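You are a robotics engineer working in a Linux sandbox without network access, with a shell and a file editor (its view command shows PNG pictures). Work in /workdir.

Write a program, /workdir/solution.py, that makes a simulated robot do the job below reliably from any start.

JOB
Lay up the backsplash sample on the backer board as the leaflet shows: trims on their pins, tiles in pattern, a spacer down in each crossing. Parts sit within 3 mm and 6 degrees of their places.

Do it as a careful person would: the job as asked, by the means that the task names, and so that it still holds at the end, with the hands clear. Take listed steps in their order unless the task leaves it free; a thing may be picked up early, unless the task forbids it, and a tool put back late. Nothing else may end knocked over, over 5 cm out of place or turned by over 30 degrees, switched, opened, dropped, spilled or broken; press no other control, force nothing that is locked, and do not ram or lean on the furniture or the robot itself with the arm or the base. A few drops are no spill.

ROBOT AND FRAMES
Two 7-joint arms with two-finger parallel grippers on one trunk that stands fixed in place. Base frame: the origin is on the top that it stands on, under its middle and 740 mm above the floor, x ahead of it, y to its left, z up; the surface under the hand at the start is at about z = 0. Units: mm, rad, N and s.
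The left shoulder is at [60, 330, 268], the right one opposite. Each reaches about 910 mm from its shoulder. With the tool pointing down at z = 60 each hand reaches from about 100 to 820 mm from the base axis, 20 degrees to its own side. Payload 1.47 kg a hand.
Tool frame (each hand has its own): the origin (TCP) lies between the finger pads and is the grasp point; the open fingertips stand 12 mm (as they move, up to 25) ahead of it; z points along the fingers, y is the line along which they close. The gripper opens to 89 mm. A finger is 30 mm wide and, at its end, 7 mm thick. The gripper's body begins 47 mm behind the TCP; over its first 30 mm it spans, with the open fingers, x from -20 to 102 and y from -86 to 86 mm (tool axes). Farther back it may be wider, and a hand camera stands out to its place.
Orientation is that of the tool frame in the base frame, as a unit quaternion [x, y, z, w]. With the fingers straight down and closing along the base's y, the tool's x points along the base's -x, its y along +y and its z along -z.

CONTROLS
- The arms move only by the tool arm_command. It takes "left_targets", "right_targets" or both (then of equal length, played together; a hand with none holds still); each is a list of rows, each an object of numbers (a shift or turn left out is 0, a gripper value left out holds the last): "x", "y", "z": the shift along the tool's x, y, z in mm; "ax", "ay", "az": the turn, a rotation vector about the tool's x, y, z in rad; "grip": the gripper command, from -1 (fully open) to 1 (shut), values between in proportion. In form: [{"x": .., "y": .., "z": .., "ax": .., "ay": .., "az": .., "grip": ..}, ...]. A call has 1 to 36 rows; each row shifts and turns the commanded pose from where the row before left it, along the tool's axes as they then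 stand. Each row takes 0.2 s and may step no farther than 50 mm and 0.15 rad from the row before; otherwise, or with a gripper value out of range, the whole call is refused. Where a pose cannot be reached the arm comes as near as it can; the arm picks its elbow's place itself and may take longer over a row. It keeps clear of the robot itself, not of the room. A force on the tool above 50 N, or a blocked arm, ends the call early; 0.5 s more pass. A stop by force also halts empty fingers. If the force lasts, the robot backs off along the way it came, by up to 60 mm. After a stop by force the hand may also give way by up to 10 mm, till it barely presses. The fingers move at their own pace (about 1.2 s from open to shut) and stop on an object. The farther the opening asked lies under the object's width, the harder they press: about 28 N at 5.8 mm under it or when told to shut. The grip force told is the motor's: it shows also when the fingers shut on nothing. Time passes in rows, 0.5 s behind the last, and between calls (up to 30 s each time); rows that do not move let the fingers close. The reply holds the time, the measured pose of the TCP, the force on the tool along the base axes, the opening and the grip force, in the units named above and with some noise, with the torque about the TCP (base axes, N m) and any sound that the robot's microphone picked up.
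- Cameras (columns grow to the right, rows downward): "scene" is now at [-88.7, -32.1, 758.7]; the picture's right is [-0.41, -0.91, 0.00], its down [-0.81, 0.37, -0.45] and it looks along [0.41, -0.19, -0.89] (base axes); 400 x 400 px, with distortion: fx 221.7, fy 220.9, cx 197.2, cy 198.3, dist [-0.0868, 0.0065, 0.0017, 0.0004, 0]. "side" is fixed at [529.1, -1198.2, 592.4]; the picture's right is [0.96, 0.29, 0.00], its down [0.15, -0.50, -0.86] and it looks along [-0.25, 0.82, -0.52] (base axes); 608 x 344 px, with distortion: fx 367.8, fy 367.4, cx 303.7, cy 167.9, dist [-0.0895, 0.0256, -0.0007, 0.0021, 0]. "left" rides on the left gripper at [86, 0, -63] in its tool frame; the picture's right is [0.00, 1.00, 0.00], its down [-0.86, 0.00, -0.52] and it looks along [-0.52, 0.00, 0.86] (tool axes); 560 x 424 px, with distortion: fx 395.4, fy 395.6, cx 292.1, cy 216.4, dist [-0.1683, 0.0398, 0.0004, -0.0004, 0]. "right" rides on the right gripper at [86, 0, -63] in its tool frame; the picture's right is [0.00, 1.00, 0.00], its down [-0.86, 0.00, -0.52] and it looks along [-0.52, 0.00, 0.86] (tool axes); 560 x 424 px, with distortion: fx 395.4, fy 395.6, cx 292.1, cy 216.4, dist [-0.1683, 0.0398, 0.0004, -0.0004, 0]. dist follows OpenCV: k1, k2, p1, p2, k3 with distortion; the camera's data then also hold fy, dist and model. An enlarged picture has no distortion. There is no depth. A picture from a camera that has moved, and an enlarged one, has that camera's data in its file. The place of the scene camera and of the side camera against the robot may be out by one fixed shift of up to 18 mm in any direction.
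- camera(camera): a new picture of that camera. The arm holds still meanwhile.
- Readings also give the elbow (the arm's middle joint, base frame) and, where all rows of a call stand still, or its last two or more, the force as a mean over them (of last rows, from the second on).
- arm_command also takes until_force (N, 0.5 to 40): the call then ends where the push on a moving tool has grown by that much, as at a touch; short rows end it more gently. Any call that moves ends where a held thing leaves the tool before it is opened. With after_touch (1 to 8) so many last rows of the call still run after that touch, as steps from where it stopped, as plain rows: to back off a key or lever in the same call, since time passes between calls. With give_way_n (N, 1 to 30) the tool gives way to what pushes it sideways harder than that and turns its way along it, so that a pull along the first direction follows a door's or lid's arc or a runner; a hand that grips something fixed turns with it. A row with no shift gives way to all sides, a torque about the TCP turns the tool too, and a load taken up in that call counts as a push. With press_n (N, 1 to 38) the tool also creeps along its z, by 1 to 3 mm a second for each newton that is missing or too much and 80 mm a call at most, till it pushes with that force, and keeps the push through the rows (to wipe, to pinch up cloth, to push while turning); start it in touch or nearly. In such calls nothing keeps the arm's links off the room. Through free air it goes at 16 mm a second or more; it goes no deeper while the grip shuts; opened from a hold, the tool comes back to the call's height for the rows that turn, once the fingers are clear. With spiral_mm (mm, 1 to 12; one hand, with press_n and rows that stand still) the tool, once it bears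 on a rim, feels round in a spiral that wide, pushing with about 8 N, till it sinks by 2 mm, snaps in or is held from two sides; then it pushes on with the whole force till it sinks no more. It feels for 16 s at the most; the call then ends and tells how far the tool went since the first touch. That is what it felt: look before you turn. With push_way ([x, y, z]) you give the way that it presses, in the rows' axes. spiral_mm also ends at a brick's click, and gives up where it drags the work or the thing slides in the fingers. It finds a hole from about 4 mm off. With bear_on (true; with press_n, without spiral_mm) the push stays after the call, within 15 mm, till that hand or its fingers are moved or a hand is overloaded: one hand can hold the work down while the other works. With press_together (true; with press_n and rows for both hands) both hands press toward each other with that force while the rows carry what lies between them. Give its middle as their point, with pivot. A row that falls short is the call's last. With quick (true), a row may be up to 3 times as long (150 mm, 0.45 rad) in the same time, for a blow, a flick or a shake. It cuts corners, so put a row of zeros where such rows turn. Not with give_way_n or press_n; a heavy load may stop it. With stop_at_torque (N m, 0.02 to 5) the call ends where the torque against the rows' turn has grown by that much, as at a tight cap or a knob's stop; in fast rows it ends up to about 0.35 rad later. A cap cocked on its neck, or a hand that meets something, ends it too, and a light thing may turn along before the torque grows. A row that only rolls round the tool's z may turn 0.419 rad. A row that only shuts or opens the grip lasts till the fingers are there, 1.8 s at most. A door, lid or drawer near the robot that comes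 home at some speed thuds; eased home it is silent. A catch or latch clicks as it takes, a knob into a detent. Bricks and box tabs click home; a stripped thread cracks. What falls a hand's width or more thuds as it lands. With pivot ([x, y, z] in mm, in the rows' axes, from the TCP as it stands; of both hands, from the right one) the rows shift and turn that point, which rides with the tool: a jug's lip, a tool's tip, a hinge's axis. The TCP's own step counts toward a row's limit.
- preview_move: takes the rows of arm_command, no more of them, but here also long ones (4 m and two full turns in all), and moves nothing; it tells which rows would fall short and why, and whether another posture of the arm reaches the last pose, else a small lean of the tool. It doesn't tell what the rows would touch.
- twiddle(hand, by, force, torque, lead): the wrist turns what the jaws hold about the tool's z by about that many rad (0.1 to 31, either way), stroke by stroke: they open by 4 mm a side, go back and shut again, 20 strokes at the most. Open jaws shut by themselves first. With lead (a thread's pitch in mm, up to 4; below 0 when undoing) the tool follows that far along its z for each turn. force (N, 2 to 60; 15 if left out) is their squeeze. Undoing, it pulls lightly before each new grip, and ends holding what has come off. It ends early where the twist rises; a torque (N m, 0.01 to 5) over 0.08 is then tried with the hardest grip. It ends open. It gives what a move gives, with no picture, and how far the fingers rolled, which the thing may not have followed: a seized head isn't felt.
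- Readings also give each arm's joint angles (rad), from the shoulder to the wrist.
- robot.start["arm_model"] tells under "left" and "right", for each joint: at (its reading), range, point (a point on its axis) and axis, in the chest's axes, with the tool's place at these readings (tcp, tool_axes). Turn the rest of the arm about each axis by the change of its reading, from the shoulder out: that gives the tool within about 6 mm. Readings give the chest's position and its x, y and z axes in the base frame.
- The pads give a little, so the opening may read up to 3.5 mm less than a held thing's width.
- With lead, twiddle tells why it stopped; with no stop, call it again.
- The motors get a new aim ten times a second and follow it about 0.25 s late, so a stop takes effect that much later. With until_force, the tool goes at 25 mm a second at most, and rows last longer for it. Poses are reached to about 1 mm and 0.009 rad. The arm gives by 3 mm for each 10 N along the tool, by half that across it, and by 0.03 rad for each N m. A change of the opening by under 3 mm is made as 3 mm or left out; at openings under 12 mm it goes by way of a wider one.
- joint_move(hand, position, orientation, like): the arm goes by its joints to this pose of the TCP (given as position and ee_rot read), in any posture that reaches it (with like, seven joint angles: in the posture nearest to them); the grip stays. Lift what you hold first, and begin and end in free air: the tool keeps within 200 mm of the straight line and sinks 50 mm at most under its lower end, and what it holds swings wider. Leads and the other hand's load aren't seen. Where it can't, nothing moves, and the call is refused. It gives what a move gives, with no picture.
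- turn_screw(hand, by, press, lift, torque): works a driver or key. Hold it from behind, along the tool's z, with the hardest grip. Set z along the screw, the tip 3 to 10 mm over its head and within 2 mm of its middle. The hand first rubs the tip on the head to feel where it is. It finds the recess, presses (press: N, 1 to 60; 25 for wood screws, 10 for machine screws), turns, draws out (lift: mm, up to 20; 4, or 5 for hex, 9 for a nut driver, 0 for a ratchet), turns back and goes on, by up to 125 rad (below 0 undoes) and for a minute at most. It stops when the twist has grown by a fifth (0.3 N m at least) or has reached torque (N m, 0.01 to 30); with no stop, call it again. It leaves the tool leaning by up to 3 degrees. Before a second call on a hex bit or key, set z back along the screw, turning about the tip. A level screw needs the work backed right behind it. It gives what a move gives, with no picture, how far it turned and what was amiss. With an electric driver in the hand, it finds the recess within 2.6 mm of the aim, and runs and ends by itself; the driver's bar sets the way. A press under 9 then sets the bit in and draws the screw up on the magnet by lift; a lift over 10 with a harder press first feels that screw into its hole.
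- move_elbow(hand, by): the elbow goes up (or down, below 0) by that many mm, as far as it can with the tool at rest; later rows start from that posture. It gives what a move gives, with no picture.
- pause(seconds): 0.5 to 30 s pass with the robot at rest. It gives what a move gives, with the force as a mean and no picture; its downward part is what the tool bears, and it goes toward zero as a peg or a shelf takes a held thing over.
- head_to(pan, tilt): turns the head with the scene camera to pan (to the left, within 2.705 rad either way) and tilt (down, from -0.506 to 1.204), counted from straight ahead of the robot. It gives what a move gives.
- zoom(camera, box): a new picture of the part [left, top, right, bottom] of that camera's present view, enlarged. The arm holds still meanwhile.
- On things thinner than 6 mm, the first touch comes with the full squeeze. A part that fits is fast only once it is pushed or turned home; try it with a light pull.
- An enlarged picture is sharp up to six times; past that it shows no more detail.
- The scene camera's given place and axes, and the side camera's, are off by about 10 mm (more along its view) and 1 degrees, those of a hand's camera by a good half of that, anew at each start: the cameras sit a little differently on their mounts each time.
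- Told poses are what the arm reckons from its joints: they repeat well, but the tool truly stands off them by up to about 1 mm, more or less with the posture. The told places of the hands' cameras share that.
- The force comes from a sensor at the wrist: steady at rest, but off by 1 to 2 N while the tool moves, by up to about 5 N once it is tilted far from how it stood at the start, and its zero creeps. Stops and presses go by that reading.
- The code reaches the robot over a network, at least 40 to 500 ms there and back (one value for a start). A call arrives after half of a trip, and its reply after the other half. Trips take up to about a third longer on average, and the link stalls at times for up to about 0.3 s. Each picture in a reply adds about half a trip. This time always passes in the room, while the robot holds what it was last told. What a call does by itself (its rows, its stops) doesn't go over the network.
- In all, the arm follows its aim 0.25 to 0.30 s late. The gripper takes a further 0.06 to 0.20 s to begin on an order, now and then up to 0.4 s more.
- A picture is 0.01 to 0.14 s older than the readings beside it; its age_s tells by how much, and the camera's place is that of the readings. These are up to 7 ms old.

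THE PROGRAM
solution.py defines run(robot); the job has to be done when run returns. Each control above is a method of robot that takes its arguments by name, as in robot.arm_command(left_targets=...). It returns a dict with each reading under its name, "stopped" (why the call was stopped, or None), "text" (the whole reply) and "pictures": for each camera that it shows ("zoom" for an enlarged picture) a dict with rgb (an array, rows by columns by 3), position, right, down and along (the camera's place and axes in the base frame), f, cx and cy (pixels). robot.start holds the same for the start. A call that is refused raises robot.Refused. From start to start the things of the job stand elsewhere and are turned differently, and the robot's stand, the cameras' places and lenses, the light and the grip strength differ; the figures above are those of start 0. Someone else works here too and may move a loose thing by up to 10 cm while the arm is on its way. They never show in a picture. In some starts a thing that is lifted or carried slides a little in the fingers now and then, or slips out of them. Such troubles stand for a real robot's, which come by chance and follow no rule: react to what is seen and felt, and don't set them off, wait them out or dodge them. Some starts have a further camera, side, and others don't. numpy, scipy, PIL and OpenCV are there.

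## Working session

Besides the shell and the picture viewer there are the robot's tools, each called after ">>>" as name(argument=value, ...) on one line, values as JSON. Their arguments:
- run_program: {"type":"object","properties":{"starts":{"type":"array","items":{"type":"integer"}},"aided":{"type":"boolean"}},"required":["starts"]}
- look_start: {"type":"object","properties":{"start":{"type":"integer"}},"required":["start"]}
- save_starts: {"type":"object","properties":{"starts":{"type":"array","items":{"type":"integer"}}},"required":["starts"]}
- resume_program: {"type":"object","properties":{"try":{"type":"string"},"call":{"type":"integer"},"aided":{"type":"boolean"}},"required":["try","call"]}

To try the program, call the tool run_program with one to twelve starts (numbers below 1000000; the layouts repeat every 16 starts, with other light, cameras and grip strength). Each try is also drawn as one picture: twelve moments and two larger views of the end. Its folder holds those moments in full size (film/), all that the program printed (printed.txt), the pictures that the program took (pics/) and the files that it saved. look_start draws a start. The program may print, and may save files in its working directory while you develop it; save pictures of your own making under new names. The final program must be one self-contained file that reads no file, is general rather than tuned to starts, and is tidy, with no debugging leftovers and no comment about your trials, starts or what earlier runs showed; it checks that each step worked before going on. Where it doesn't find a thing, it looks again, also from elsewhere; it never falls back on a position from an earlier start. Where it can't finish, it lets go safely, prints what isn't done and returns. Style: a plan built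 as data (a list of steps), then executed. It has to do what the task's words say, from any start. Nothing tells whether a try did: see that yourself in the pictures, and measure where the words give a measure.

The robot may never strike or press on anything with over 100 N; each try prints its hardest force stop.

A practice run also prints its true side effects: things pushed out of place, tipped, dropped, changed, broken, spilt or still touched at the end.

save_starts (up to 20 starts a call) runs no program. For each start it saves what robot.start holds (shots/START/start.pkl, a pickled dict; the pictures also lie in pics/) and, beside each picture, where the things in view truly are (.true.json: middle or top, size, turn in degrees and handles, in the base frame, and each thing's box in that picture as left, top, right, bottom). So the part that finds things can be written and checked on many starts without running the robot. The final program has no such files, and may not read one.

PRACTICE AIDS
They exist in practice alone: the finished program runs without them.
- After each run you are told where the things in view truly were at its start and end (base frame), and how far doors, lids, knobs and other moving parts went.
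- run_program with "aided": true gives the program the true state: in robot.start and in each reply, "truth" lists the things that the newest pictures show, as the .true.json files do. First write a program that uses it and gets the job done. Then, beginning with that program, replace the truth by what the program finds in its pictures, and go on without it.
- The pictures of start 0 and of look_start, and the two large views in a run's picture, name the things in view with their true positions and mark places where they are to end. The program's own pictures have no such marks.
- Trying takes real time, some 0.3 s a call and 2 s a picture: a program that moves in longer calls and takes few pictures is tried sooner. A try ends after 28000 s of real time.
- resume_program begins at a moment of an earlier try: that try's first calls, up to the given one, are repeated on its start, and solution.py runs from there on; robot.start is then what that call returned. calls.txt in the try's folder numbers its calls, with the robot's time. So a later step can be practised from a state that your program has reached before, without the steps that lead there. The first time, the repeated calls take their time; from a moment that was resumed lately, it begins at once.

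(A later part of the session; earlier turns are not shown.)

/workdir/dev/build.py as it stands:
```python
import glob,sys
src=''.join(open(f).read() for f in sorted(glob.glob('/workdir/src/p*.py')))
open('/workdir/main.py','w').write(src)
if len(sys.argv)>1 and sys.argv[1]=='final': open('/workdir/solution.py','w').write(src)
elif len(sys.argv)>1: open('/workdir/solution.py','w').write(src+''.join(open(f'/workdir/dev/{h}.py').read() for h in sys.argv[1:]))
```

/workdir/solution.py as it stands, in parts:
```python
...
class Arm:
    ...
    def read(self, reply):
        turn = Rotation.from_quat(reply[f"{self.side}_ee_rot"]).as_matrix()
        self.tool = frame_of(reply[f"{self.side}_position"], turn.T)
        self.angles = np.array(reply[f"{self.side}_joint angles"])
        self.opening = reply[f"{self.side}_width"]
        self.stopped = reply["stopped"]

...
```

```bash
cd /workdir && cat src/p6_bench.py
```

```text
# ---------------------------------------------------------------------------- knowing the bench

SURVEY_HEIGHT = 315.0
REACH = 910.0               # parts are looked for up to this far from the arms' bases
LYING_FLAT = spread(8, 8, 0.5, 0.2, 0.2, 8)
PROPPED_UP = spread(8, 8, 3, 5, 4, 8)


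class Bench(Mover):
    """Finds the board, the leaflet and the loose parts, and keeps track of them."""

    def __init__(self, robot):
        super().__init__(robot)
        self.board = None
        self.leaflet = None
        self.loose = []
        self.laid = {}              # step: its part's pose in the board's frame
        self.viewpoints = []
        self.cells = None           # points all over the bench round the board
        self.is_table = None        # at which of them the table's wood has been seen
        self.is_surveyed = False

    def low_things(self, but=None):
        solids = [part.solid for part in self.loose if part is not but]
        return solids + self.board_solids(self.board) if self.board is not None else solids

    def board_solids(self, board):
        laid = [step.kind.body.at(board @ at) for step, at in self.laid.items()]
        return [SLAB.at(board), BATTEN.at(board), *laid]

    def spacer_solids(self):
        laid = [SPACER.body.at(self.board @ at) for step, at in self.laid.items() if step.kind is SPACER]
        return laid + [part.solid for part in self.loose if part.kind.is_spacer]

    def on_board(self, part):
        return SLAB.at(self.board).distance(apply(at_height(level(part.at), 1), part.kind.footprint(-3))).min() == 0

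    @staticmethod
    def ground(points, solids):
        """The height of the highest of the solids under each point."""
        middle = points.mean(axis=0)
        reach = norm(points - middle).max() + 40
        return np.max([np.zeros(len(points)),
                       *(solid.top(points) for solid in solids if solid.distance(middle) < reach)], axis=0)

    def resting(self, kind, at, solids):
        """The pose in which a part comes to rest at this place, on the table and the solids."""
        spots = kind.footprint(-2)
        heights = self.ground(apply(level(at), spots), solids)
        if np.ptp(heights) < 1:
            return at_height(level(at), heights.max())
        rise_x, rise_y, z = linprog((0, 0, 1), -(spots + (0, 0, 1)), -heights, bounds=(None, None)).x
        return at_height(level(at), z) @ twist([0, 0, 0, *np.arctan([rise_y, -rise_x]), 0])

    def screens(self):
        """The tall things that stand in the way of a view."""
        solids = [*HEAD_POST, *(arm.column_shape for arm in self.arms)]
        return solids if self.leaflet is None else [*solids, LEAFLET_SHAPE.at(self.leaflet)]

    # Choosing views.

    def look_at(self, points, height, weights=None, arm=None, yaw=None):
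        """Take a picture, from a place not used before, that shows as many of the points as can be."""
        weights = np.ones(len(points)) if weights is None else weights
        points, weights = points[weights > 0], weights[weights > 0]
        yaws = np.arange(12) * PI / 6 if yaw is None else yaw + np.array([-0.6, -0.3, 0, 0.3, 0.6])
        lows, highs = points.min(axis=0) - 250, points.max(axis=0) + 250
        places = lattice(*(np.arange(lows[k], highs[k], height / 6 + 10) for k in (0, 1)), yaws)
        radii = [norm(places[:, :2] - each.base) for each in ([arm] if arm else self.arms)]
        places = places[np.any([(radius > 230) & (radius < 740 - height / 3.3) for radius in radii], axis=0)]
        places = places[places[:, 0] > -80]
        for used_by, used in self.viewpoints:
            if arm in (None, used_by) and abs(used[2, 3] - height) < 40:
                places = places[(norm(places[:, :2] - used[:2, 3]) > 70)
                                | (np.abs(wrap(places[:, 2] - heading(used))) > 0.7)]
        ahead = np.stack([np.cos(places[:, 2]), np.sin(places[:, 2])], axis=1)
        aside, eyes, drop = ahead[:, ::-1] * (-1, 1), places[:, :2] + 86 * ahead, height + 64
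        back = ((eyes * ahead).sum(axis=1)[:, None] - ahead @ points[:, :2].T) / drop
        side = np.abs((eyes * aside).sum(axis=1)[:, None] - aside @ points[:, :2].T) / drop
        worth = np.clip(np.minimum(np.minimum(back * 10, (1 - back) * 6), (0.58 + 0.3 * back - side) * 6), 0, 1)
        routes = []
        for k in np.argsort(worth @ weights)[::-1][:250]:
            hidden = np.any([solid.hides((*eyes[k], drop), points) for solid in self.screens()], axis=0)
            tool = pose(*places[k, :2], height, places[k, 2]) @ FINGERS_DOWN
            routes.append(Route([tool], WIDEST, -(worth[k] * ~hidden) @ weights, arm))
        best = min((route.cost for route in routes), default=0)
        route = self.enter([replace(route, cost=-12 * route.cost / best) for route in routes if route.cost < 0])
        if route is None:
            return None
        self.viewpoints.append((route.arm, route.stops[0]))
        return route.arm.picture()

    def sweep(self, points, height, weights=None, most=16):
        """Pictures from one place after another till all the points have been seen."""
        weights = np.ones(len(points)) if weights is None else weights.copy()
        for _ in range(most):
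            picture = self.look_at(points, height, weights) if weights.max() > 0.05 else None
            if picture is None:
                return
            yield picture
            shown = [picture.shows(points + shift, self.screens()) & (norm(points - picture.eye) < 1.5 * picture.eye[2])
                     for shift in lattice((-25, 25), (-25, 25), (0,))]
            weights *= np.where(np.all(shown, axis=0), 0, np.where(np.any(shown, axis=0), 0.3, 0.93))

    # The board.

    def spot_board(self, picture):
        """The board's rough pose in a picture and how sure that is."""
        view = TopView(picture, BOARD_TOP, 5, self.screens())
        grey = has_hue(view.tones, ((-0.14, 0.11), (-0.14, 0.13))) & view.valid
        seeds = cv2.blur((grey | ~view.valid).astype(np.float32), (31, 31)) > (0.0 if self.laid else 0.8)
        seeds &= cv2.blur(grey.astype(np.float32), (61, 61)) > 0.1
        found = view.scan(BOARD_PROBES, NOT_WOOD, seeds, np.arange(0, 2 * PI, 0.05), 0.45)
        return found[0] if found else (None, 0)

    def board_points(self, board):
        return apply(board, lattice(np.linspace(-215, 215, 11), np.linspace(-145, 145, 7), (BOARD_TOP,)))

    def find_board(self):
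        front = lattice(np.arange(100, 701, 50), np.arange(-600, 601, 50), (0,))
        weights = np.exp(-(norm(front - (330, 0, 0)) / 500) ** 2)
        for picture in itertools.chain(self.sweep(front, SAFE_HEIGHT, weights), self.sweep(front, SAFE_HEIGHT)):
            board, sureness = self.spot_board(picture)
            for _ in range(2):
                if board is not None and sureness < 0.8:
                    picture = self.look_at(self.board_points(board), SAFE_HEIGHT)
                    board, sureness = self.spot_board(picture) if picture else (None, 0)
            if sureness > (0.58 if self.laid else 0.72):
                self.board = board
                return
        raise Setback("the board was not found")

    def fit_board(self, picture, guess, spreads, reach, covers=()):
        """Fit the board together with the parts that are laid on it."""
        bodies, sketch = self.board_solids(np.eye(4)), BOARD_SKETCH
        for body in bodies[2:]:
            sketch = sketch[body.distance(sketch[:, 0]) > 4.5]
        sketch = np.concatenate([sketch] + [placed_sketch(at, laid.kind.model.sketch)
                                            for laid, at in self.laid.items() if laid.kind is not SPACER])
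        solids = [*self.screens(), *(solid.grown(3) for solid in (*covers, *(p.solid for p in self.loose)))]
        return picture.fit(Model(sketch, bodies), guess, spreads, reach, solids, pivot=picture.tool)

    def locate_board(self, picture, guess, spreads, reach):
        """Fit the board from a rough guess, and from others round it if that does not agree well."""
        fits = []
        for shift in sorted(lattice(*[(-1.3 * reach, 0, 1.3 * reach)] * 2, (0,)), key=norm):
            fit = self.fit_board(picture, pose(*shift) @ guess, spreads, reach)
            fits.append(self.fit_board(picture, fit.at, spreads, reach / 2) if fit.support < 0.85 else fit)
            if fits[-1].support > 0.85:
                break
        return max(fits, key=lambda each: each.merit)

    def calibrate(self, arm, views):
        """Work out from pictures of the board how the hand's camera sits, and where the board is."""
        def errors(change):
            board = self.board @ pose(change[6], change[7], 0, change[8])
            return np.concatenate([picture.errors(match, board, picture.told @ twist(own) @ twist(change[:6]))
                                   for (picture, match), own in zip(views, change[9:].reshape(-1, 6))])

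        spreads = np.concatenate([spread(6, 6, 8, 0.6, 0.6, 0.6), (15, 15, 0.05),
                                  *[spread(0.5, 0.5, 0.5, 0.08, 0.08, 0.08)] * len(views)])
        change = settle(errors, spreads, 20)
        arm.mount, arm.board = twist(change[:6]), self.board @ pose(change[6], change[7], 0, change[8])

    def learn_camera(self, arm, views, height, yaws):
        """Add views of the board to an arm's calibration.  Gives their pictures."""
        pictures = []
        for yaw in yaws:
            picture = self.look_at(self.board_points(self.board), height, arm=arm, yaw=yaw)
            if picture is None:
                continue
            pictures.append(picture)
            guess = self.board if arm.board is None else arm.board
            loose = spread(8, 8, 6, 0.8, 0.8, 1.5) / (1 if len(views) < 2 else 2)
            fit = self.locate_board(picture, guess, loose, 16 if len(views) < 2 else 10)
            if fit.hits < 100 or fit.support < 0.7:
                continue
            face = apply(fit.at, lattice(np.linspace(-170, 170, 25), np.linspace(-80, 100, 13), (BOARD_TOP,)))
            face = face[picture.shows(face, self.screens())]
            if not views and len(face):
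                arm.grey = arm.grey + np.median(picture.tones(face), axis=0)
            views.append((picture, fit.match))
            self.calibrate(arm, views)
        return pictures

    def register(self, picture, covers=()):
        """The board's pose as this very picture shows it."""
        fit = self.fit_board(picture, picture.arm.board, spread(1.2, 1.2, 0.8, 0.25, 0.25, 0.4), 3.5, covers)
        if fit.support < 0.4 and fit.match.in_view > 25:
            raise Setback("the board is not where it was")
        return fit.at

    def refind_board(self):
        """Follow the board to where it has been moved, and see whether the leaflet has moved too."""
        before = self.board
        self.find_board()
        self.board = turned_like(self.board, before, PI)
        for height, reach in ((SAFE_HEIGHT, 16), (160, 6)):
            self.add_to_worktop(self.board_points(self.board))
            picture = self.look_at(self.board_points(self.board), height)
            fit = picture and self.locate_board(picture, self.board, spread(8, 8, 1, 0.2, 0.2, 3), reach)
            if not fit or fit.support < 0.55:
                self.board = before
                raise Setback("the board was not found again")
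            self.board = at_height(level(fit.at), 0)
        for arm in self.arms:
            arm.board = self.board @ inverse(before) @ arm.board
        self.find_leaflet(self.active, [])

    # The leaflet.

    def find_leaflet(self, arm, pictures):
        """Find the card's lower edge behind the board; from then on the hands may go low."""
        behind = apply(self.board, lattice(np.arange(-340, 341, 40), (170, 210, 250), (0,)))
        yaws = heading(self.board) + np.arange(-0.4, 0.41, 0.02)
        more = (self.look_at(behind, SAFE_HEIGHT, arm=arm) for _ in range(8))
        fits = []
        for picture in filter(None, itertools.chain(pictures, more)):
            view = TopView(picture, 3, 4, self.screens())
            local = apply(inverse(self.board), view.points)
            seeds = (np.abs(local[..., 0]) < 260) & (np.abs(local[..., 1] - 250) < 110)
            for guess, _ in view.scan(LEAFLET_PROBES, NOT_WOOD, seeds, yaws, 0.5)[:1]:
                fit = picture.fit(CARD_MODEL, guess, spread(10, 5, 0.3, 0.1, 0.1, 2), 14, self.screens())
                corners = picture.shows(apply(fit.at, lattice((-225, 225), (0,), (0,))), self.screens())
                fits.append((fit.merit * (1 + corners.sum()), fit.at))
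                behind = apply(fit.at, lattice(np.linspace(-260, 260, 9), (-30, 30), (0,)))
            if fits and fits[-1][0] > 125:
                break
        if not fits:
            raise Setback("the leaflet was not found")
        self.leaflet = max(fits, key=lambda entry: entry[0])[1]
        self.tall = [*HEAD_POST, CARD.at(self.leaflet), CARD_FOOT.at(self.leaflet)]
        self.add_to_worktop(self.board_points(self.board))

    # The loose parts.

    def surroundings(self, kind, guess):
        """The board and the parts other than the one of this kind at the guess; the latter also by themselves."""
        others = [part for part in self.loose if not part.may_be(kind, guess)]
        others += [Part(step.kind, self.board @ at) for step, at in self.laid.items()]
        return [solid.at(self.board) for solid in (SLAB, BATTEN, *PINS)] + [part.solid for part in others], others

    def sound_fit(self, picture, kind, guess, starts, spreads, known, pinning=3):
        """The best fit from the starts that is well seen, rests on something and has the kind's colour."""
        solids, others = self.surroundings(kind, guess)
        screens = self.screens() + solids
        twins = [part.solid.grown(1.5).as_backdrop() for part in others if part.kind.upright is kind.upright]
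        sight = apply(guess, (0, 0, kind.height)) - picture.eye
        starts = [pose(*sight[:2] * (start - guess)[2, 3] / sight[2]) @ start for start in starts]
        for fit in sorted((picture.fit(kind.model, start, spreads, 7, screens + twins) for start in starts),
                          key=lambda each: abs((each.at - guess)[2, 3]) - each.merit):
            if fit.hits < 18 or fit.pinning < pinning or fit.support < (0.55 if fit.at[2, 3] < 1.5 or known else 0.65):
                continue
            underside = apply(fit.at, kind.footprint(-3))
            sunk = (self.ground(underside, self.board_solids(self.board)) - underside[:, 2]).max()
            afloat = (underside[:, 2] - self.ground(underside, solids)).min()
            if (sunk < (11 if kind is SPACER else 4) and afloat < 4 and tilt(fit.at) < 0.7
                    and (known and kind is not WHITE or self.has_colour(picture, kind, fit.at, screens, known))):
                return fit
        return None

    def propped_poses(self, kind, guess):
        """Poses in which a part near a guessed place may lean on what is round it."""
        solids = self.surroundings(kind, guess)[0]
        if tilt(guess) > 0.02:
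            yield guess
        if np.ptp(self.ground(apply(level(guess), kind.footprint(15)), solids)) > 1:
            rest = self.resting(kind, guess, solids)
            yield rest
            for roll, pitch in ((0.25, 0), (0.5, 0), (0, 0.15), (0.25, 0.15), (0.25, -0.15)):
                middle = at_height(level(guess), max(np.sin([abs(pitch), roll]) @ kind.body.half[:2], rest[2, 3]))
                yield from (middle @ twist([0, 0, 0, side * roll, side * pitch, 0]) for side in (-1, 1))

    def measure_lying(self, picture, kind, guess, known):
        """A part that lies flat near a guess, and how well it shows."""
        def fit_from(changes, **demands):
            starts = [at_height(level(guess), floor) @ change for floor in floors for change in changes]
            return self.sound_fit(picture, kind, guess, starts, LYING_FLAT, known, **demands)

        heights = self.ground(apply(level(guess), kind.footprint(-2)), self.surroundings(kind, guess)[0]).round()
        floors = {heights.min(), np.median(heights)} if kind.is_spacer else {heights.min()}
        if kind.is_spacer:
            fit = fit_from([pose(yaw=yaw) for yaw in np.arange(0, kind.symmetry, PI / (10 if kind is SPACER else 6))])
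        elif known and kind is FALLEN[TRIM]:            # from close above, nothing tells of a shift along it
            fit = fit_from([pose()], pinning=0)
        else:
            fit = fit_from([pose()])
            if fit is None or fit.pinning < 8:          # its ends or sides may lie out of reach
                span = 108 if known and kind is TRIM else 36
                fit = fit_from([pose(y=-9), pose(y=9), *(pose(x) for x in range(-span, span + 1, 12))])
        if fit is None:
            return None, -1
        return Part(kind, at_height(level(fit.at), min(floors, key=lambda z: abs(z - fit.at[2, 3])))), fit.support

    def measure_propped(self, picture, kind, guess, known):
        """A part that leans on something near a guess, and how well it shows."""
        starts = [] if kind.is_spacer else self.propped_poses(kind, guess)
        fit = self.sound_fit(picture, kind, guess, starts, PROPPED_UP, known)
        return (Part(kind, fit.at), fit.support) if fit else (None, -1)

    def measure(self, picture, kind, guess, known):
        """The loose part near a guess, or None.  It counts as fallen or propped only where that clearly shows."""
        kinds = [kind.upright, *(fallen for upright, fallen in FALLEN.items() if upright is kind.upright)]
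        best, support = None, -1
        for way, each in itertools.product((self.measure_lying, self.measure_propped), kinds):
            if support < 0.88:
                part, shown = way(picture, each, guess, known)
                if shown > support + 0.12:
                    best, support = part, shown
        return best and replace(best, seen_from=norm(best.at[:3, 3] - picture.eye))

    @staticmethod
    def has_colour(picture, kind, at, solids, known):
        face = apply(at, kind.footprint(-4, kind.height - 14 * kind.is_spacer))
        shown = picture.shows(face, solids)
        if shown.mean() < (0.1 if known else 0.4):
            return False
        tones = picture.tones(face[shown])
        if kind is WHITE:       # the board has its hue, but is darker
            return has_hue(tones, kind.hue).mean() > 0.6 and (at[2, 3] < 1.5 or tones.mean() > 0.2)
        return has_hue(tones, kind.hue).mean() > 0.25

    def guesses(self, picture):
        """Kinds and rough poses of what looks like parts: on the table, and of lacking kinds on the board."""
        for z, kinds in ((0, KINDS), (15, self.lacking() if self.is_surveyed else ())):
            view = kinds and TopView(picture, z + 10, 2.0, self.screens())
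            for kind in kinds:
                for guess in view.guesses(kind):
                    place = guess[:3, 3]
                    from_board = SLAB.at(self.board).distance(place)
                    wanted = from_board < 40 if z else from_board > 0 and norm(self.cells - place).min() < 30
                    if wanted and norm(place - picture.eye) < 1.7 * picture.eye[2]:
                        yield kind, at_height(guess, z + 10 - kind.height if kind is not SPACER else z)

    def is_laid(self, kind, at):
        return any(step.kind.has_shape_of(kind) and apart(at, self.board @ laid) < (18 if step.kind is kind else 8)
                   for step, laid in self.laid.items())

    def note(self, picture, wanted=None):
        """Bring the list of loose parts up to date with a picture, which has to show the wanted part."""
        shown = picture.shows(self.cells, self.screens() + self.board_solids(self.board))
        self.is_table |= shown & has_hue(picture.tones(self.cells), WOOD_HUE)
        found = []
        for kind, guess in itertools.chain([(wanted.kind, wanted.at)] if wanted else [], self.guesses(picture)):
            if self.is_laid(kind, guess) or any(apart(guess, part.at) < 10 for part in found):
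                continue
            fresh = self.measure(picture, kind, guess, wanted is not None and guess is wanted.at)
            if fresh and not (self.is_laid(kind, fresh.at)
                              or any(apart(fresh.at, part.at) < 14 or part.may_be(kind, fresh.at) for part in found)):
                found.append(fresh)
        kind = wanted and wanted.kind
        for part in list(self.loose):
            fresh = [each for each in found if part.may_be(each.kind, each.at)]
            if fresh:
                self.merge(part, fresh[0], part is wanted)
                found.remove(fresh[0])
            elif part is wanted or self.is_gone(picture, part):
                self.loose.remove(part)
        for part in found:
            if not self.on_board(part) or part.kind.upright in self.lacking():
                self.loose.append(part)
                self.add_to_worktop(apply(part.at, part.kind.footprint(0)))
        if wanted and (wanted not in self.loose or wanted.kind is not kind):
            raise Setback(f"the {kind.name} is not where it was")

    @staticmethod
    def merge(part, fresh, wanted):
        if fresh.kind is GREEN or fresh.seen_from < 220:        # a glint can make green look white from afar
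            part.kind = fresh.kind
        is_news = wanted or fresh.seen_from < 1.15 * part.seen_from or apart(fresh.at, part.at) > 5
        if is_news and fresh.kind.fallen_from is part.kind.fallen_from:
            part.at, part.seen_from = turned_like(fresh.at, part.at, part.kind.symmetry), fresh.seen_from

    def is_gone(self, picture, part):
        """Whether the picture has a good view of a part's place, and the part is not there."""
        points = apply(part.at, part.kind.footprint(3, part.kind.height))
        near = norm(part.at[:3, 3] - picture.eye) < min(max(1.1 * part.seen_from, 230), 1.4 * picture.eye[2])
        return (near and picture.shows(points, self.screens() + self.low_things(part)).mean() > 0.9
                and self.measure(picture, part.kind, part.at, False) is None)

    def open_steps(self):
        return [step for step in PLAN if step not in self.laid]

    def lacking(self):
        needed = [step.kind for step in self.open_steps()]
        have = [part.kind.upright for part in self.loose]
        return [kind for kind in KINDS if have.count(kind) < needed.count(kind)]

    def search(self, kinds, near=None):
        """Look over the bench, first round a place if one is given, till no part of these kinds is lacking."""
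        free = np.min([solid.distance(self.cells) for solid in (*self.screens(), SLAB.at(self.board))], axis=0) > 0
        weights = free * np.exp(-(norm(self.cells - self.board[:3, 3]) / 550) ** 2)
        sweeps = [self.sweep(self.cells, height, weights) for height in (SURVEY_HEIGHT, 0.7 * SURVEY_HEIGHT)]
        if near is not None:
            self.viewpoints = []
            around = lattice(np.arange(-120, 121, 30), np.arange(-120, 121, 30), (0,))
            sweeps.insert(0, self.sweep(around[norm(around) < 125] + (*near[:2], 0), 200, most=3))
        pictures = itertools.chain(*sweeps)
        while set(self.lacking()) & set(kinds):
            picture = next(pictures, None)
            if picture is None:
                return
            self.note(picture)

    def survey(self):
        for arm in self.arms:
            self.withdraw(arm, SAFE_HEIGHT)
        for arm in sorted(self.arms, key=lambda each: -abs(each.polar(each.tool)[1])):
            self.park(arm)
        self.find_board()
        cells = apply(self.board, lattice(np.arange(-600, 601, 40), np.arange(-440, 441, 40), (0,)))
        self.cells = cells[np.min([norm(cells[:, :2] - arm.base) for arm in self.arms], axis=0) < REACH]
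        self.is_table = np.zeros(len(self.cells), bool)
        pictures = []
        for arm in sorted(self.arms, key=lambda each: each.polar(self.board)[0]):
            views, outward = [], arm.polar(self.board)[1]
            pictures += self.learn_camera(arm, views, SAFE_HEIGHT, outward + np.array([-1.6, 1.6]))
            if self.leaflet is None:
                self.board = self.board if arm.board is None else arm.board
                self.find_leaflet(arm, list(pictures))
            for height in (160, 230, 160):
                pictures += self.learn_camera(arm, views, height, outward + np.array([2.4, 0.8, -0.8, -2.4]))
                if len(views) > 3:
                    break
            else:
                raise Setback(f"the {arm.side} camera could not be calibrated")
        for picture in pictures:
            self.note(picture)
        self.search(KINDS)
        self.is_surveyed = True
```

```bash
cd /workdir && cat src/p7_handler.py
```

```text
# ------------------------------------------------------------------------------- handling parts

HOVER_HEIGHT = 15.0         # a held part is lined up this far over its place
SLID = spread(5, 0.4, 2, 0.5, 0.005, 0.5)               # how a part may have shifted between the pads
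SPACER_SLID = spread(3, 0.4, 0.02, 0.005, 0.005, 4)
TIPPED = spread(0, 0, 2, 0.5, 5, 0)
DRAG_LEANS = (0, -0.35, 0.35, 0.6, 0.75)


class Handler(Bench):
    """Picks parts up, carries them, sets them down and slides them."""

    def __init__(self, robot):
        super().__init__(robot)
        self.held = None            # the route on which a part is in the fingers
        self.snags = []             # grasps on the way to which a finger met something unseen
        self.variety = 0.0          # grows with each setback, so that other routes get their turn
        self.chance = np.random.default_rng(0)

    def carry_routes(self, part, place=None, plain=False):
        """Ways to pick a part up and, if a place is given, to set it down there."""
        kind, flat, routes = part.kind, level(part.at), []
        grips = [(kind.shifts[0], kind.leans[0], 12)] if plain else itertools.product(kind.shifts, kind.leans, (12, 6))
        turns = [0] if place is None else np.arange(0, 2 * PI, kind.symmetry)
        tip_height = kind.tip_height + 2.5 * (tilt(part.at) > 0.02)
        for (shift, lean, room), side, turn in itertools.product(grips, range(kind.sides), turns):
            hold = (pose(yaw=2 * PI * side / kind.sides) @ pose(shift, 0, tip_height + 11 * abs(lean))
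                    @ FINGERS_DOWN @ pitched(lean) @ pose(z=-fingertip(kind.width)))
            if any(alike(part.at @ hold, snag, 12, 25) for snag in self.snags):
                continue
            stops = [at_height(flat @ hold, LOOK_HEIGHT + flat[2, 3]), part.at @ hold,
                     at_height(flat, CARRY_HEIGHT) @ hold]
            cost = abs(shift) / 10 + 40 * abs(lean) + (12 - room) / 3 + self.variety * self.chance.random()
            if place is not None:
                above = at_height(place @ pose(yaw=turn), CARRY_HEIGHT)
                end = place @ pose(yaw=turn) @ kind.righting
                stops += [above @ hold, raised(end, HOVER_HEIGHT) @ hold, end @ hold]
                cost += apart(flat, end) / 300 + abs(wrap(heading(above) - heading(flat))) / 3
                if not kind.is_spacer and (end @ hold)[:2, 0] @ (end - self.board)[:2, 3] > 50:
                    cost += 2.5         # from outside, the camera would see the trim in front of the tile's end
            routes.append(Route(stops, kind.width + room, cost, part=part, hold=hold, turn=turn))
        return routes

    def approach(self, parts, routes_for):
        """Bring a hand over one of the parts and look at it closely.  Gives the route on, or None."""
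        route = self.enter([route for part in parts for route in routes_for(part)])
        if route is None:
            return None
        for _ in range(4):
            arm, part, viewpoint = route.arm, route.part, route.arm.aim
            self.note(arm.picture(), part)
            route = self.enter(routes_for(part))
            if route is None:
                raise Setback(f"a {part.kind.name} lies otherwise than it seemed")
            if route.arm is arm and alike(arm.aim, viewpoint, 35, 50):
                return route
        raise Setback("no steady way to a part was found")

    def pick_up(self, route):
        arm, part, planned, drop = route.arm, route.part, route.part.at, 28
        arm.go(raised(route.stops[GRASP], drop))
        self.note(arm.picture(), part)
        if abs((part.at - planned)[2, 3]) < 7:          # from so near, its lean shows less well than before
            part.at = at_height(level(part.at), planned[2, 3]) @ inverse(level(planned)) @ planned
        grasp = part.at @ route.hold
        if not alike(grasp, route.stops[GRASP], 5, 20 if part.kind.is_spacer else 5):
            raise Setback(f"the {part.kind.name} has moved")
        if not alike(raised(grasp, drop), arm.aim, 1, 1):
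            arm.go(raised(grasp, drop))
        if arm.feel_down(drop, 5) > 2.5:
            self.snags += [grasp, grasp @ pose(yaw=PI)]
            raise Setback("a finger met something on its way down")
        arm.set_opening(part.kind.width - 7)
        if abs(arm.opening - part.kind.width + 0.5) > 3:
            arm.set_opening(route.opening)
            raise Setback(f"the fingers did not close on the {part.kind.name}")
        route.hold = inverse(part.at) @ at_height(grasp, arm.tool[2, 3])
        self.loose.remove(part)
        self.held = route

    def still_holds(self):
        return self.held is not None and self.held.arm.opening > self.held.part.kind.width - 4.5

    def check_hold(self):
        if not self.still_holds():
            raise Setback(f"the {self.held.part.kind.name} slipped out")

    def carry(self):
        route = self.held
        route.arm.go(*route.legs[LIFT], *route.legs[CARRY], step=20)
        route.arm.go(*route.legs[HOVER], until_force=10)
        self.check_hold()

    def in_hand(self, picture):
        """Where the held part is.  It counts as tipped between the pads only where that clearly shows."""
        route, kind = self.held, self.held.part.kind
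        alike_behind = [solid.grown(2).as_backdrop() for solid in self.spacer_solids() if kind is SPACER]

        def worth(fit):
            return fit.support * (fit.pinning > 6) - apart(fit.at, picture.tool @ inverse(route.hold)) / 300

        def best_fit(slides, pitches, spreads):
            tools = [picture.tool @ pose(z=15) @ pitched(pitch) @ pose(z=-15) for pitch in pitches]
            guesses = [tool @ inverse(route.hold) @ pose(*slide * route.hold[:2, 0])
                       for slide in slides for tool in tools]
            return max((picture.fit(kind.model, guess, spreads, 4, alike_behind, guess @ pose(yaw=heading(route.hold)))
                        for guess in guesses), key=worth)

        slid = SPACER_SLID if kind is SPACER else SLID
        fit = best_fit((0, -6, 6), (0,), slid)
        if worth(fit) < 0.75:
            tipped = best_fit(range(-32, 33, 8), (0, -0.12, 0.12, -0.25, 0.25), np.maximum(slid, TIPPED))
            fit = tipped if worth(tipped) > worth(fit) + 0.2 else fit
        if worth(fit) < 0.5:
            raise Setback(f"the {kind.name} is not seen between the fingers")
        route.hold = inverse(fit.at) @ picture.tool
        return fit.at

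    def let_go(self, part):
        """Open the fingers and draw them off what they held, which is now that loose part."""
        arm = self.held.arm
        arm.set_opening(self.held.part.kind.width + RELEASE)
        self.held = None
        self.loose.append(part)
        arm.go(arm.aim @ pose(z=-24))

    def put_down(self, part, tool):
        """Lower the held part onto whatever is under it, which is expected with the tool at that pose."""
        arm = self.held.arm
        arm.feel_down((arm.aim - tool)[2, 3] + 4, 3, slowly=9)
        self.let_go(part)

    def put_back(self):
        """Return the held part along its way to where it lay."""
        route, arm = self.held, self.held.arm
        way = [route.stops[LIFT], *route.legs[CARRY]]
        reached = np.argmin([apart(arm.aim, each) + 50 * norm(untwist(inverse(arm.aim) @ each)[3:]) for each in way])
        arm.follow([at_height(arm.aim, way[0][2, 3]), *way[reached::-1]], step=20)
        at = self.resting(route.part.kind, arm.tool @ inverse(route.hold), self.low_things())
        self.put_down(Part(route.part.kind, at), at @ route.hold)

    # Parts that cannot be taken straight to their place.

    def free_spots(self, part, near):
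        """Poses where the part has room, the nearest first: on the bare table or, to right a trim, on the board."""
        places, solids = self.cells[self.off_worktop(self.cells) < -35], self.low_things(part) + self.screens()
        if part.kind is FALLEN[TRIM]:
            places = np.vstack([places, apply(self.board, lattice((-60, 0, 60), (0, 30), (BOARD_TOP,)))])
        around = part.kind.footprint(22, 1)
        for place in places[np.argsort(norm(places - near))]:
            for turn in np.arange(0, part.kind.symmetry, PI / 4):
                spot = pose(*place, heading(self.board) + turn)
                has_ground = place[2] > 0 or self.is_table[part.kind.body.at(spot).distance(self.cells) < 32].all()
                if has_ground and all(solid.distance(apply(spot, around)).min() > 0 for solid in solids):
                    yield spot

    def move_aside(self, parts, onward=None):
        """Take one of the parts to a free spot, from which it can go on to a place if one is given."""
        for part in parts:
            if not self.possible(self.carry_routes(part)):
                continue
            near = (part.at + (part.at if onward is None else onward))[:3, 3] / 2
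            for spot in itertools.islice(self.free_spots(part, near), 120):
                if onward is not None and not self.possible(self.carry_routes(Part(part.kind, spot), onward, True)):
                    continue
                route = self.approach([part], lambda each, spot=spot: self.carry_routes(each, spot))
                if route is not None:
                    self.pick_up(route)
                    self.carry()
                    self.put_down(Part(part.kind.upright, spot), route.stops[SEAT])
                    return True
        return False

    def touches(self, part, alongs, leans):
        """Poses, in a part's frame and with their costs, in which shut fingers can press on it."""
        touches = []
        for along, lean, k in itertools.product(alongs, leans, range(24)):
            tip = pose(*apply(part.at, (along, 0, part.kind.height + 3)), heading(part.at) + k * PI / 12)
            tool = tip @ FINGERS_DOWN @ pitched(lean) @ pose(10 * np.sign(lean), 0, -fingertip(0))
            touches.append((inverse(part.at) @ tool, 8 * abs(lean) + abs(along) / 8 + (k % 6 > 0) / 2))
        return touches

    def drag_routes(self, part, shift, touches):
        """Ways to slide a part under the fingertips."""
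        changes = (pose(z=60 if norm(shift) > 14 else 30), pose(), pose(*shift))
        return [Route([change @ part.at @ touch for change in changes], 0,
                      cost + self.variety * self.chance.random(), part=part) for touch, cost in touches]

    @staticmethod
    def drag(route):
        """Slide the route's part from its second stop to its third."""
        arm, (above, start, end) = route.arm, route.stops
        shift = end @ inverse(start)
        arm.go(raised(start, 4))
        arm.feel_down(12, 3)
        arm.follow([arm.aim] * 3 + [shift @ arm.aim] * 2, step=np.clip(apart(start, end) / 3, 1.5, 5),
                   press_n=4, push_way=(-arm.aim[2, :3]).tolist())
        route.part.at = shift @ route.part.at
        arm.aim = arm.tool
        arm.follow([at_height(arm.aim, above[2, 3])])
        arm.aim = arm.tool

    def slid(self, part, shift):
        """The part as it would lie after sliding that far, or None if it would run into something."""
        at, count, reach = part.at, int(norm(shift) / 8) + 1, norm(shift) + part.kind.body.half[0] + 20
        low, tall = ([solid for solid in solids if solid.distance(at[:3, 3]) < reach]
                     for solids in (self.low_things(part), self.screens()))
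        rim = part.kind.footprint(-1 if norm(shift) < 40 else 4, 2)

        def overlaps(frame):
            points = apply(frame, rim)
            return np.array([(solid.top(points) - points[:, 2]).clip(0).sum() for solid in low + tall])

        for _ in range(count):
            moved = pose(*shift / count) @ at
            if (overlaps(moved) > overlaps(at) + 1).any():
                return None
            at = self.resting(part.kind, moved, low)
        return Part(part.kind, at)

    def useful_shifts(self, part, by):
        """Slides of about that length after which a part can be taken, then such as just bring it nearer."""
        def remoteness(at):
            return apart(at, self.board) + max(min(arm.polar(at)[0] for arm in self.arms), 600)

        shifts = [apply(pose(yaw=heading(part.at) + k * PI / 8), (length, 0, 0))[:2]
                  for length in (16, 30, 45, 70, 100, 150) for k in range(16)]
        nearer, farther = [], []
        for shift in sorted(shifts, key=lambda s: abs(norm(s) - by) + 0.6 * remoteness(pose(*s) @ part.at)):
            short_of_it = self.slid(part, shift) and self.slid(part, 0.75 * shift)
            if not short_of_it or tilt(short_of_it.at) > 0.02:
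                continue
            gain = remoteness(part.at) - remoteness(short_of_it.at)
            if not self.possible([replace(route, part=part) for route in self.carry_routes(short_of_it, plain=True)]):
                nearer += [shift] * bool(gain > 30)
            elif gain > 0 or self.on_board(part):
                yield shift
            else:
                farther.append(shift)
        yield from nearer + sorted(farther, key=norm)

    def drag_clear(self, parts, by):
        """Slide one of the parts to where it is easier to take."""
        for part in parts:
            end = max(part.kind.body.half[0] - 15, 0)
            touches = [touch for touch in self.touches(part, {0, -end, end}, DRAG_LEANS)
                       if self.possible(self.drag_routes(part, (0, 0), [touch]))]
            for shift in self.useful_shifts(part, by) if touches else ():
                route = self.approach([part], lambda each, shift=shift: self.drag_routes(each, shift, touches))
                if route is not None:
                    self.drag(route)
                    part.at = self.resting(part.kind, part.at, self.low_things(part))
                    self.note(route.arm.picture(), part)
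                    return True
        return False

    def crowding(self, parts):
        """The other loose parts that lie close to one of these."""
        return [other for other in self.loose if other not in parts
                and any(part.solid.distance(apply(other.at, other.kind.footprint(0, 5))).min() < 20 for part in parts)]

    def fetch(self, kind, place):
        """Pick up a part of the kind and bring it over the place, clearing the board of strays first."""
        for attempt in range(8):
            strays = [part for part in self.loose if self.on_board(part)]
            parts = (strays or [part for part in self.loose if part.kind is kind]
                     or [part for part in self.loose if part.kind.upright is kind])
            in_the_way = len(strays) > 1 or any(part.kind is not kind for part in parts)
            route = None if in_the_way else self.approach(parts, lambda part: self.carry_routes(part, place))
            if route is not None:
                self.pick_up(route)
                self.carry()
                return
            if not (self.move_aside(parts, None if in_the_way else place)
                    or self.drag_clear(parts, min(25 + 20 * attempt, 70)) or self.move_aside(self.crowding(parts))):
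                break
        self.loose = [part for part in self.loose if part not in parts]      # they have to be looked for afresh
        raise Setback(f"no {kind.name} can be brought to its place")
```

```bash
cd /workdir && export OMP_NUM_THREADS=1 && python3 dev/build.py final && awk 'length>120' solution.py | wc -l && python3 -c "import ast;ast.parse(open('solution.py').read())" && grep -n -i -E "print\(|open\(|pickle|truth|start [0-9]|trial|debug|TODO" solution.py | head; python3 -m pyflakes solution.py 2>&1 | head; cat dev/S; sed -n 1,40p dev/sim.py; diff -r /tmp/src_038 src
```

```text
0
276:    def footprint(self, margin, z=0.0):
1200:        return SLAB.at(self.board).distance(apply(at_height(level(part.at), 1), part.kind.footprint(-3))).min() == 0
1212:        spots = kind.footprint(-2)
1418:            underside = apply(fit.at, kind.footprint(-3))
1431:        if np.ptp(self.ground(apply(level(guess), kind.footprint(15)), solids)) > 1:
1444:        heights = self.ground(apply(level(guess), kind.footprint(-2)), self.surroundings(kind, guess)[0]).round()
1478:        face = apply(at, kind.footprint(-4, kind.height - 14 * kind.is_spacer))
1526:                self.add_to_worktop(apply(part.at, part.kind.footprint(0)))
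1540:        points = apply(part.at, part.kind.footprint(3, part.kind.height))
1745:        around = part.kind.footprint(22, 1)
python3.13: No module named pyflakes
#!/bin/bash
# S from to : run sim on two cores
m=$(( ($1+$2)/2 )); cd /workdir
(timeout ${T:-560} python3 dev/sim.py $1 $m > /tmp/s0.txt 2>&1 & timeout ${T:-560} python3 dev/sim.py $m $2 > /tmp/s1.txt 2>&1; wait); cat /tmp/s0.txt /tmp/s1.txt
"""Kinematic dry runs of fetch with perfect perception. usage: sim.py seed count [V]"""
import sys,os; sys.path.insert(0,'/workdir/dev')
from util import *
LOG=[];CUR=[None]
def fake_swing(self,angles,goal):
    self.angles=np.array(angles); self.aim=self.tool=goal; return True
def fake_follow(self,stops,step=42.0,opening=None,**k):
    path=[self.aim]
    for s in stops: path+=between(path[-1],s,30,0.14)
    q=self.track(path[1:],self.angles)
    b=CUR[0]
    if b.held is not None and len(path)>2:
        dense=[g for a,c in zip(path,path[1:]) for g in between(a,c,4,0.02)]
        hand=carried_along(np.array(dense),b.held.balls(CARRY))
        room=np.min([(s.distance(hand[...,:3])-hand[...,3]).min(axis=1) for s in b.tall],axis=0)
        if room.min()<12: LOG.append(f'TIGHT {room.min():.0f} at {room.argmin()}/{len(room)}')
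    if opening is not None: self.opening=opening
    if q is None: LOG.append('follow-fail '+P(stops[-1])); return False
    self.angles=q[-1]; self.aim=self.tool=stops[-1]; return True
def fake_go(self,*stops,**k):
    if not fake_follow(self,stops,**k): raise Setback('go')
Arm.go=fake_go; Arm.swing=fake_swing; Arm.follow=fake_follow; Arm.reaches=lambda s,l:True; Arm.picture=lambda s:None
def so(s,o): s.opening=o
Arm.set_opening=so
def fd(s,by,force,slowly=3):
    s.follow([raised(s.aim,-min(by,{12:7}.get(by,by)))]); return 0
Arm.feel_down=fd
class Sim(Job):
    def note(s,pic,wanted=None):
        if wanted is not None:
            j=s.rng.normal(size=3)*(0.7,0.7,0.005)*s.jitter; wanted.at=pose(j[0],j[1])@wanted.at@pose(yaw=j[2])
    def pick_up(s,route):
        route.arm.go(route.stops[GRASP]); route.arm.opening=route.part.kind.width; s.loose.remove(route.part); s.held=route
        LOG.append(f"pick {route.arm.side[0]}{'F' if abs(route.arm.angles[4])>1.2 else ''} {P(route.stops[GRASP])}")
    def put_down(s,part,tool):
        s.held.arm.go(tool); s.let_go(part); LOG.append(f'down {P(part.at)}')
    def recover(s,step): s.empty_hand()
_d=Handler.drag
def drag(route):
    _d(route); LOG.append(f"drag {route.arm.side[0]} lean {np.degrees(tilt(route.stops[1])):.0f} to {P(route.part.at)}")
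diff -r /tmp/src_038/p5_mover.py src/p5_mover.py
55a56
>         self.dead_ends = []         # postures to which no way was found
155a157
>             self.dead_ends.append(angles)
230c232,234
<             legs = angles is not None and self.trace(arm, angles, route, arm.aim if wrist is None else route.stops[0])
---
>             if angles is None or wrist is not None and any(norm(angles - end) < 0.1 for end in self.dead_ends):
>                 continue
>             legs = self.trace(arm, angles, route, arm.aim if wrist is None else route.stops[0])
diff -r /tmp/src_038/p8_job.py src/p8_job.py
242c242
<             self.variety = setbacks[step] // 2 * 2.0
---
>             self.variety, self.dead_ends = setbacks[step] // 2 * 2.0, []
```

```bash
cd /workdir && cat dev/R dev/ends.py; ls dev
```

```text
#!/bin/bash
# R prefix : short report of a batch
cd /workdir
for r in runs/$1_*; do echo "== $r $(grep -ac 'c[0-9]*\] drag ' $r/log.txt) drags"; grep -a "SETBACK\|DOUBT.*'\|PREVIEW\|FAILED\|move_aside -> T\|REFUSED\|REFOUND\|Traceback\|INJECT" $r/log.txt | cut -c1-${W:-130} | head -${N:-16}; grep -a "=====" $r/log.txt | sed 's/.*misfit //; s/ .*//' | tr '\n' ' '; echo; done
"""ends.py prefix : contact sheet of the last pictures of each run"""
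import sys,glob,cv2,numpy as np
k=int(sys.argv[2]) if len(sys.argv)>2 else 1
ims=[]
for d in sorted(glob.glob(f'/workdir/runs/{sys.argv[1]}_*')):
    f=sorted(glob.glob(d+'/pics/*.png'),key=lambda p:int(p.split('/')[-1].split('_')[0]))[-k]
    im=cv2.resize(cv2.imread(f),(480,364)); cv2.putText(im,d.split('start')[1],(5,22),0,0.8,(0,255,255),2); ims.append(im)
while len(ims)%4: ims.append(ims[0]*0)
cv2.imwrite('/tmp/v.png',np.vstack([np.hstack(ims[i:i+4]) for i in range(0,len(ims),4)]))
L
R
S
base.py
build.py
bundle0.py
cam.py
dragtest.py
drops.py
ed.py
edge.py
elbow.py
ends.py
fallen.py
first.py
hand_eval.py
holds.py
hook.py
job.py
kin0.py
links.py
links2.py
lost.py
note_eval.py
only_survey.py
place_stats.py
plan_test.py
probe.py
probe2.py
prop_data.py
reg_eval.py
sheet.py
show.py
sim.py
state.py
survey_eval.py
t1.py
t3.py
t_kin.py
t_start.py
trims.py
util.py
vis_eval.py
```

```bash
cd /workdir && export OMP_NUM_THREADS=1 && T=500 dev/S 0 8 | cut -c1-200 | tail -30
```

```text
ok  3 L2 blue liner (89.8,-455.4,0.0 y102.3) r129 40s pick rF (95.3,-469.9,25.8 y-77.8) | down (262.0,-529.0,0.0 y-45.8) | pick rF (261.8,-529.5,25.8 y-46.1)
bad 0 of 4  mean cpu 11.1
bad 0 of 4  mean cpu 0.5
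```

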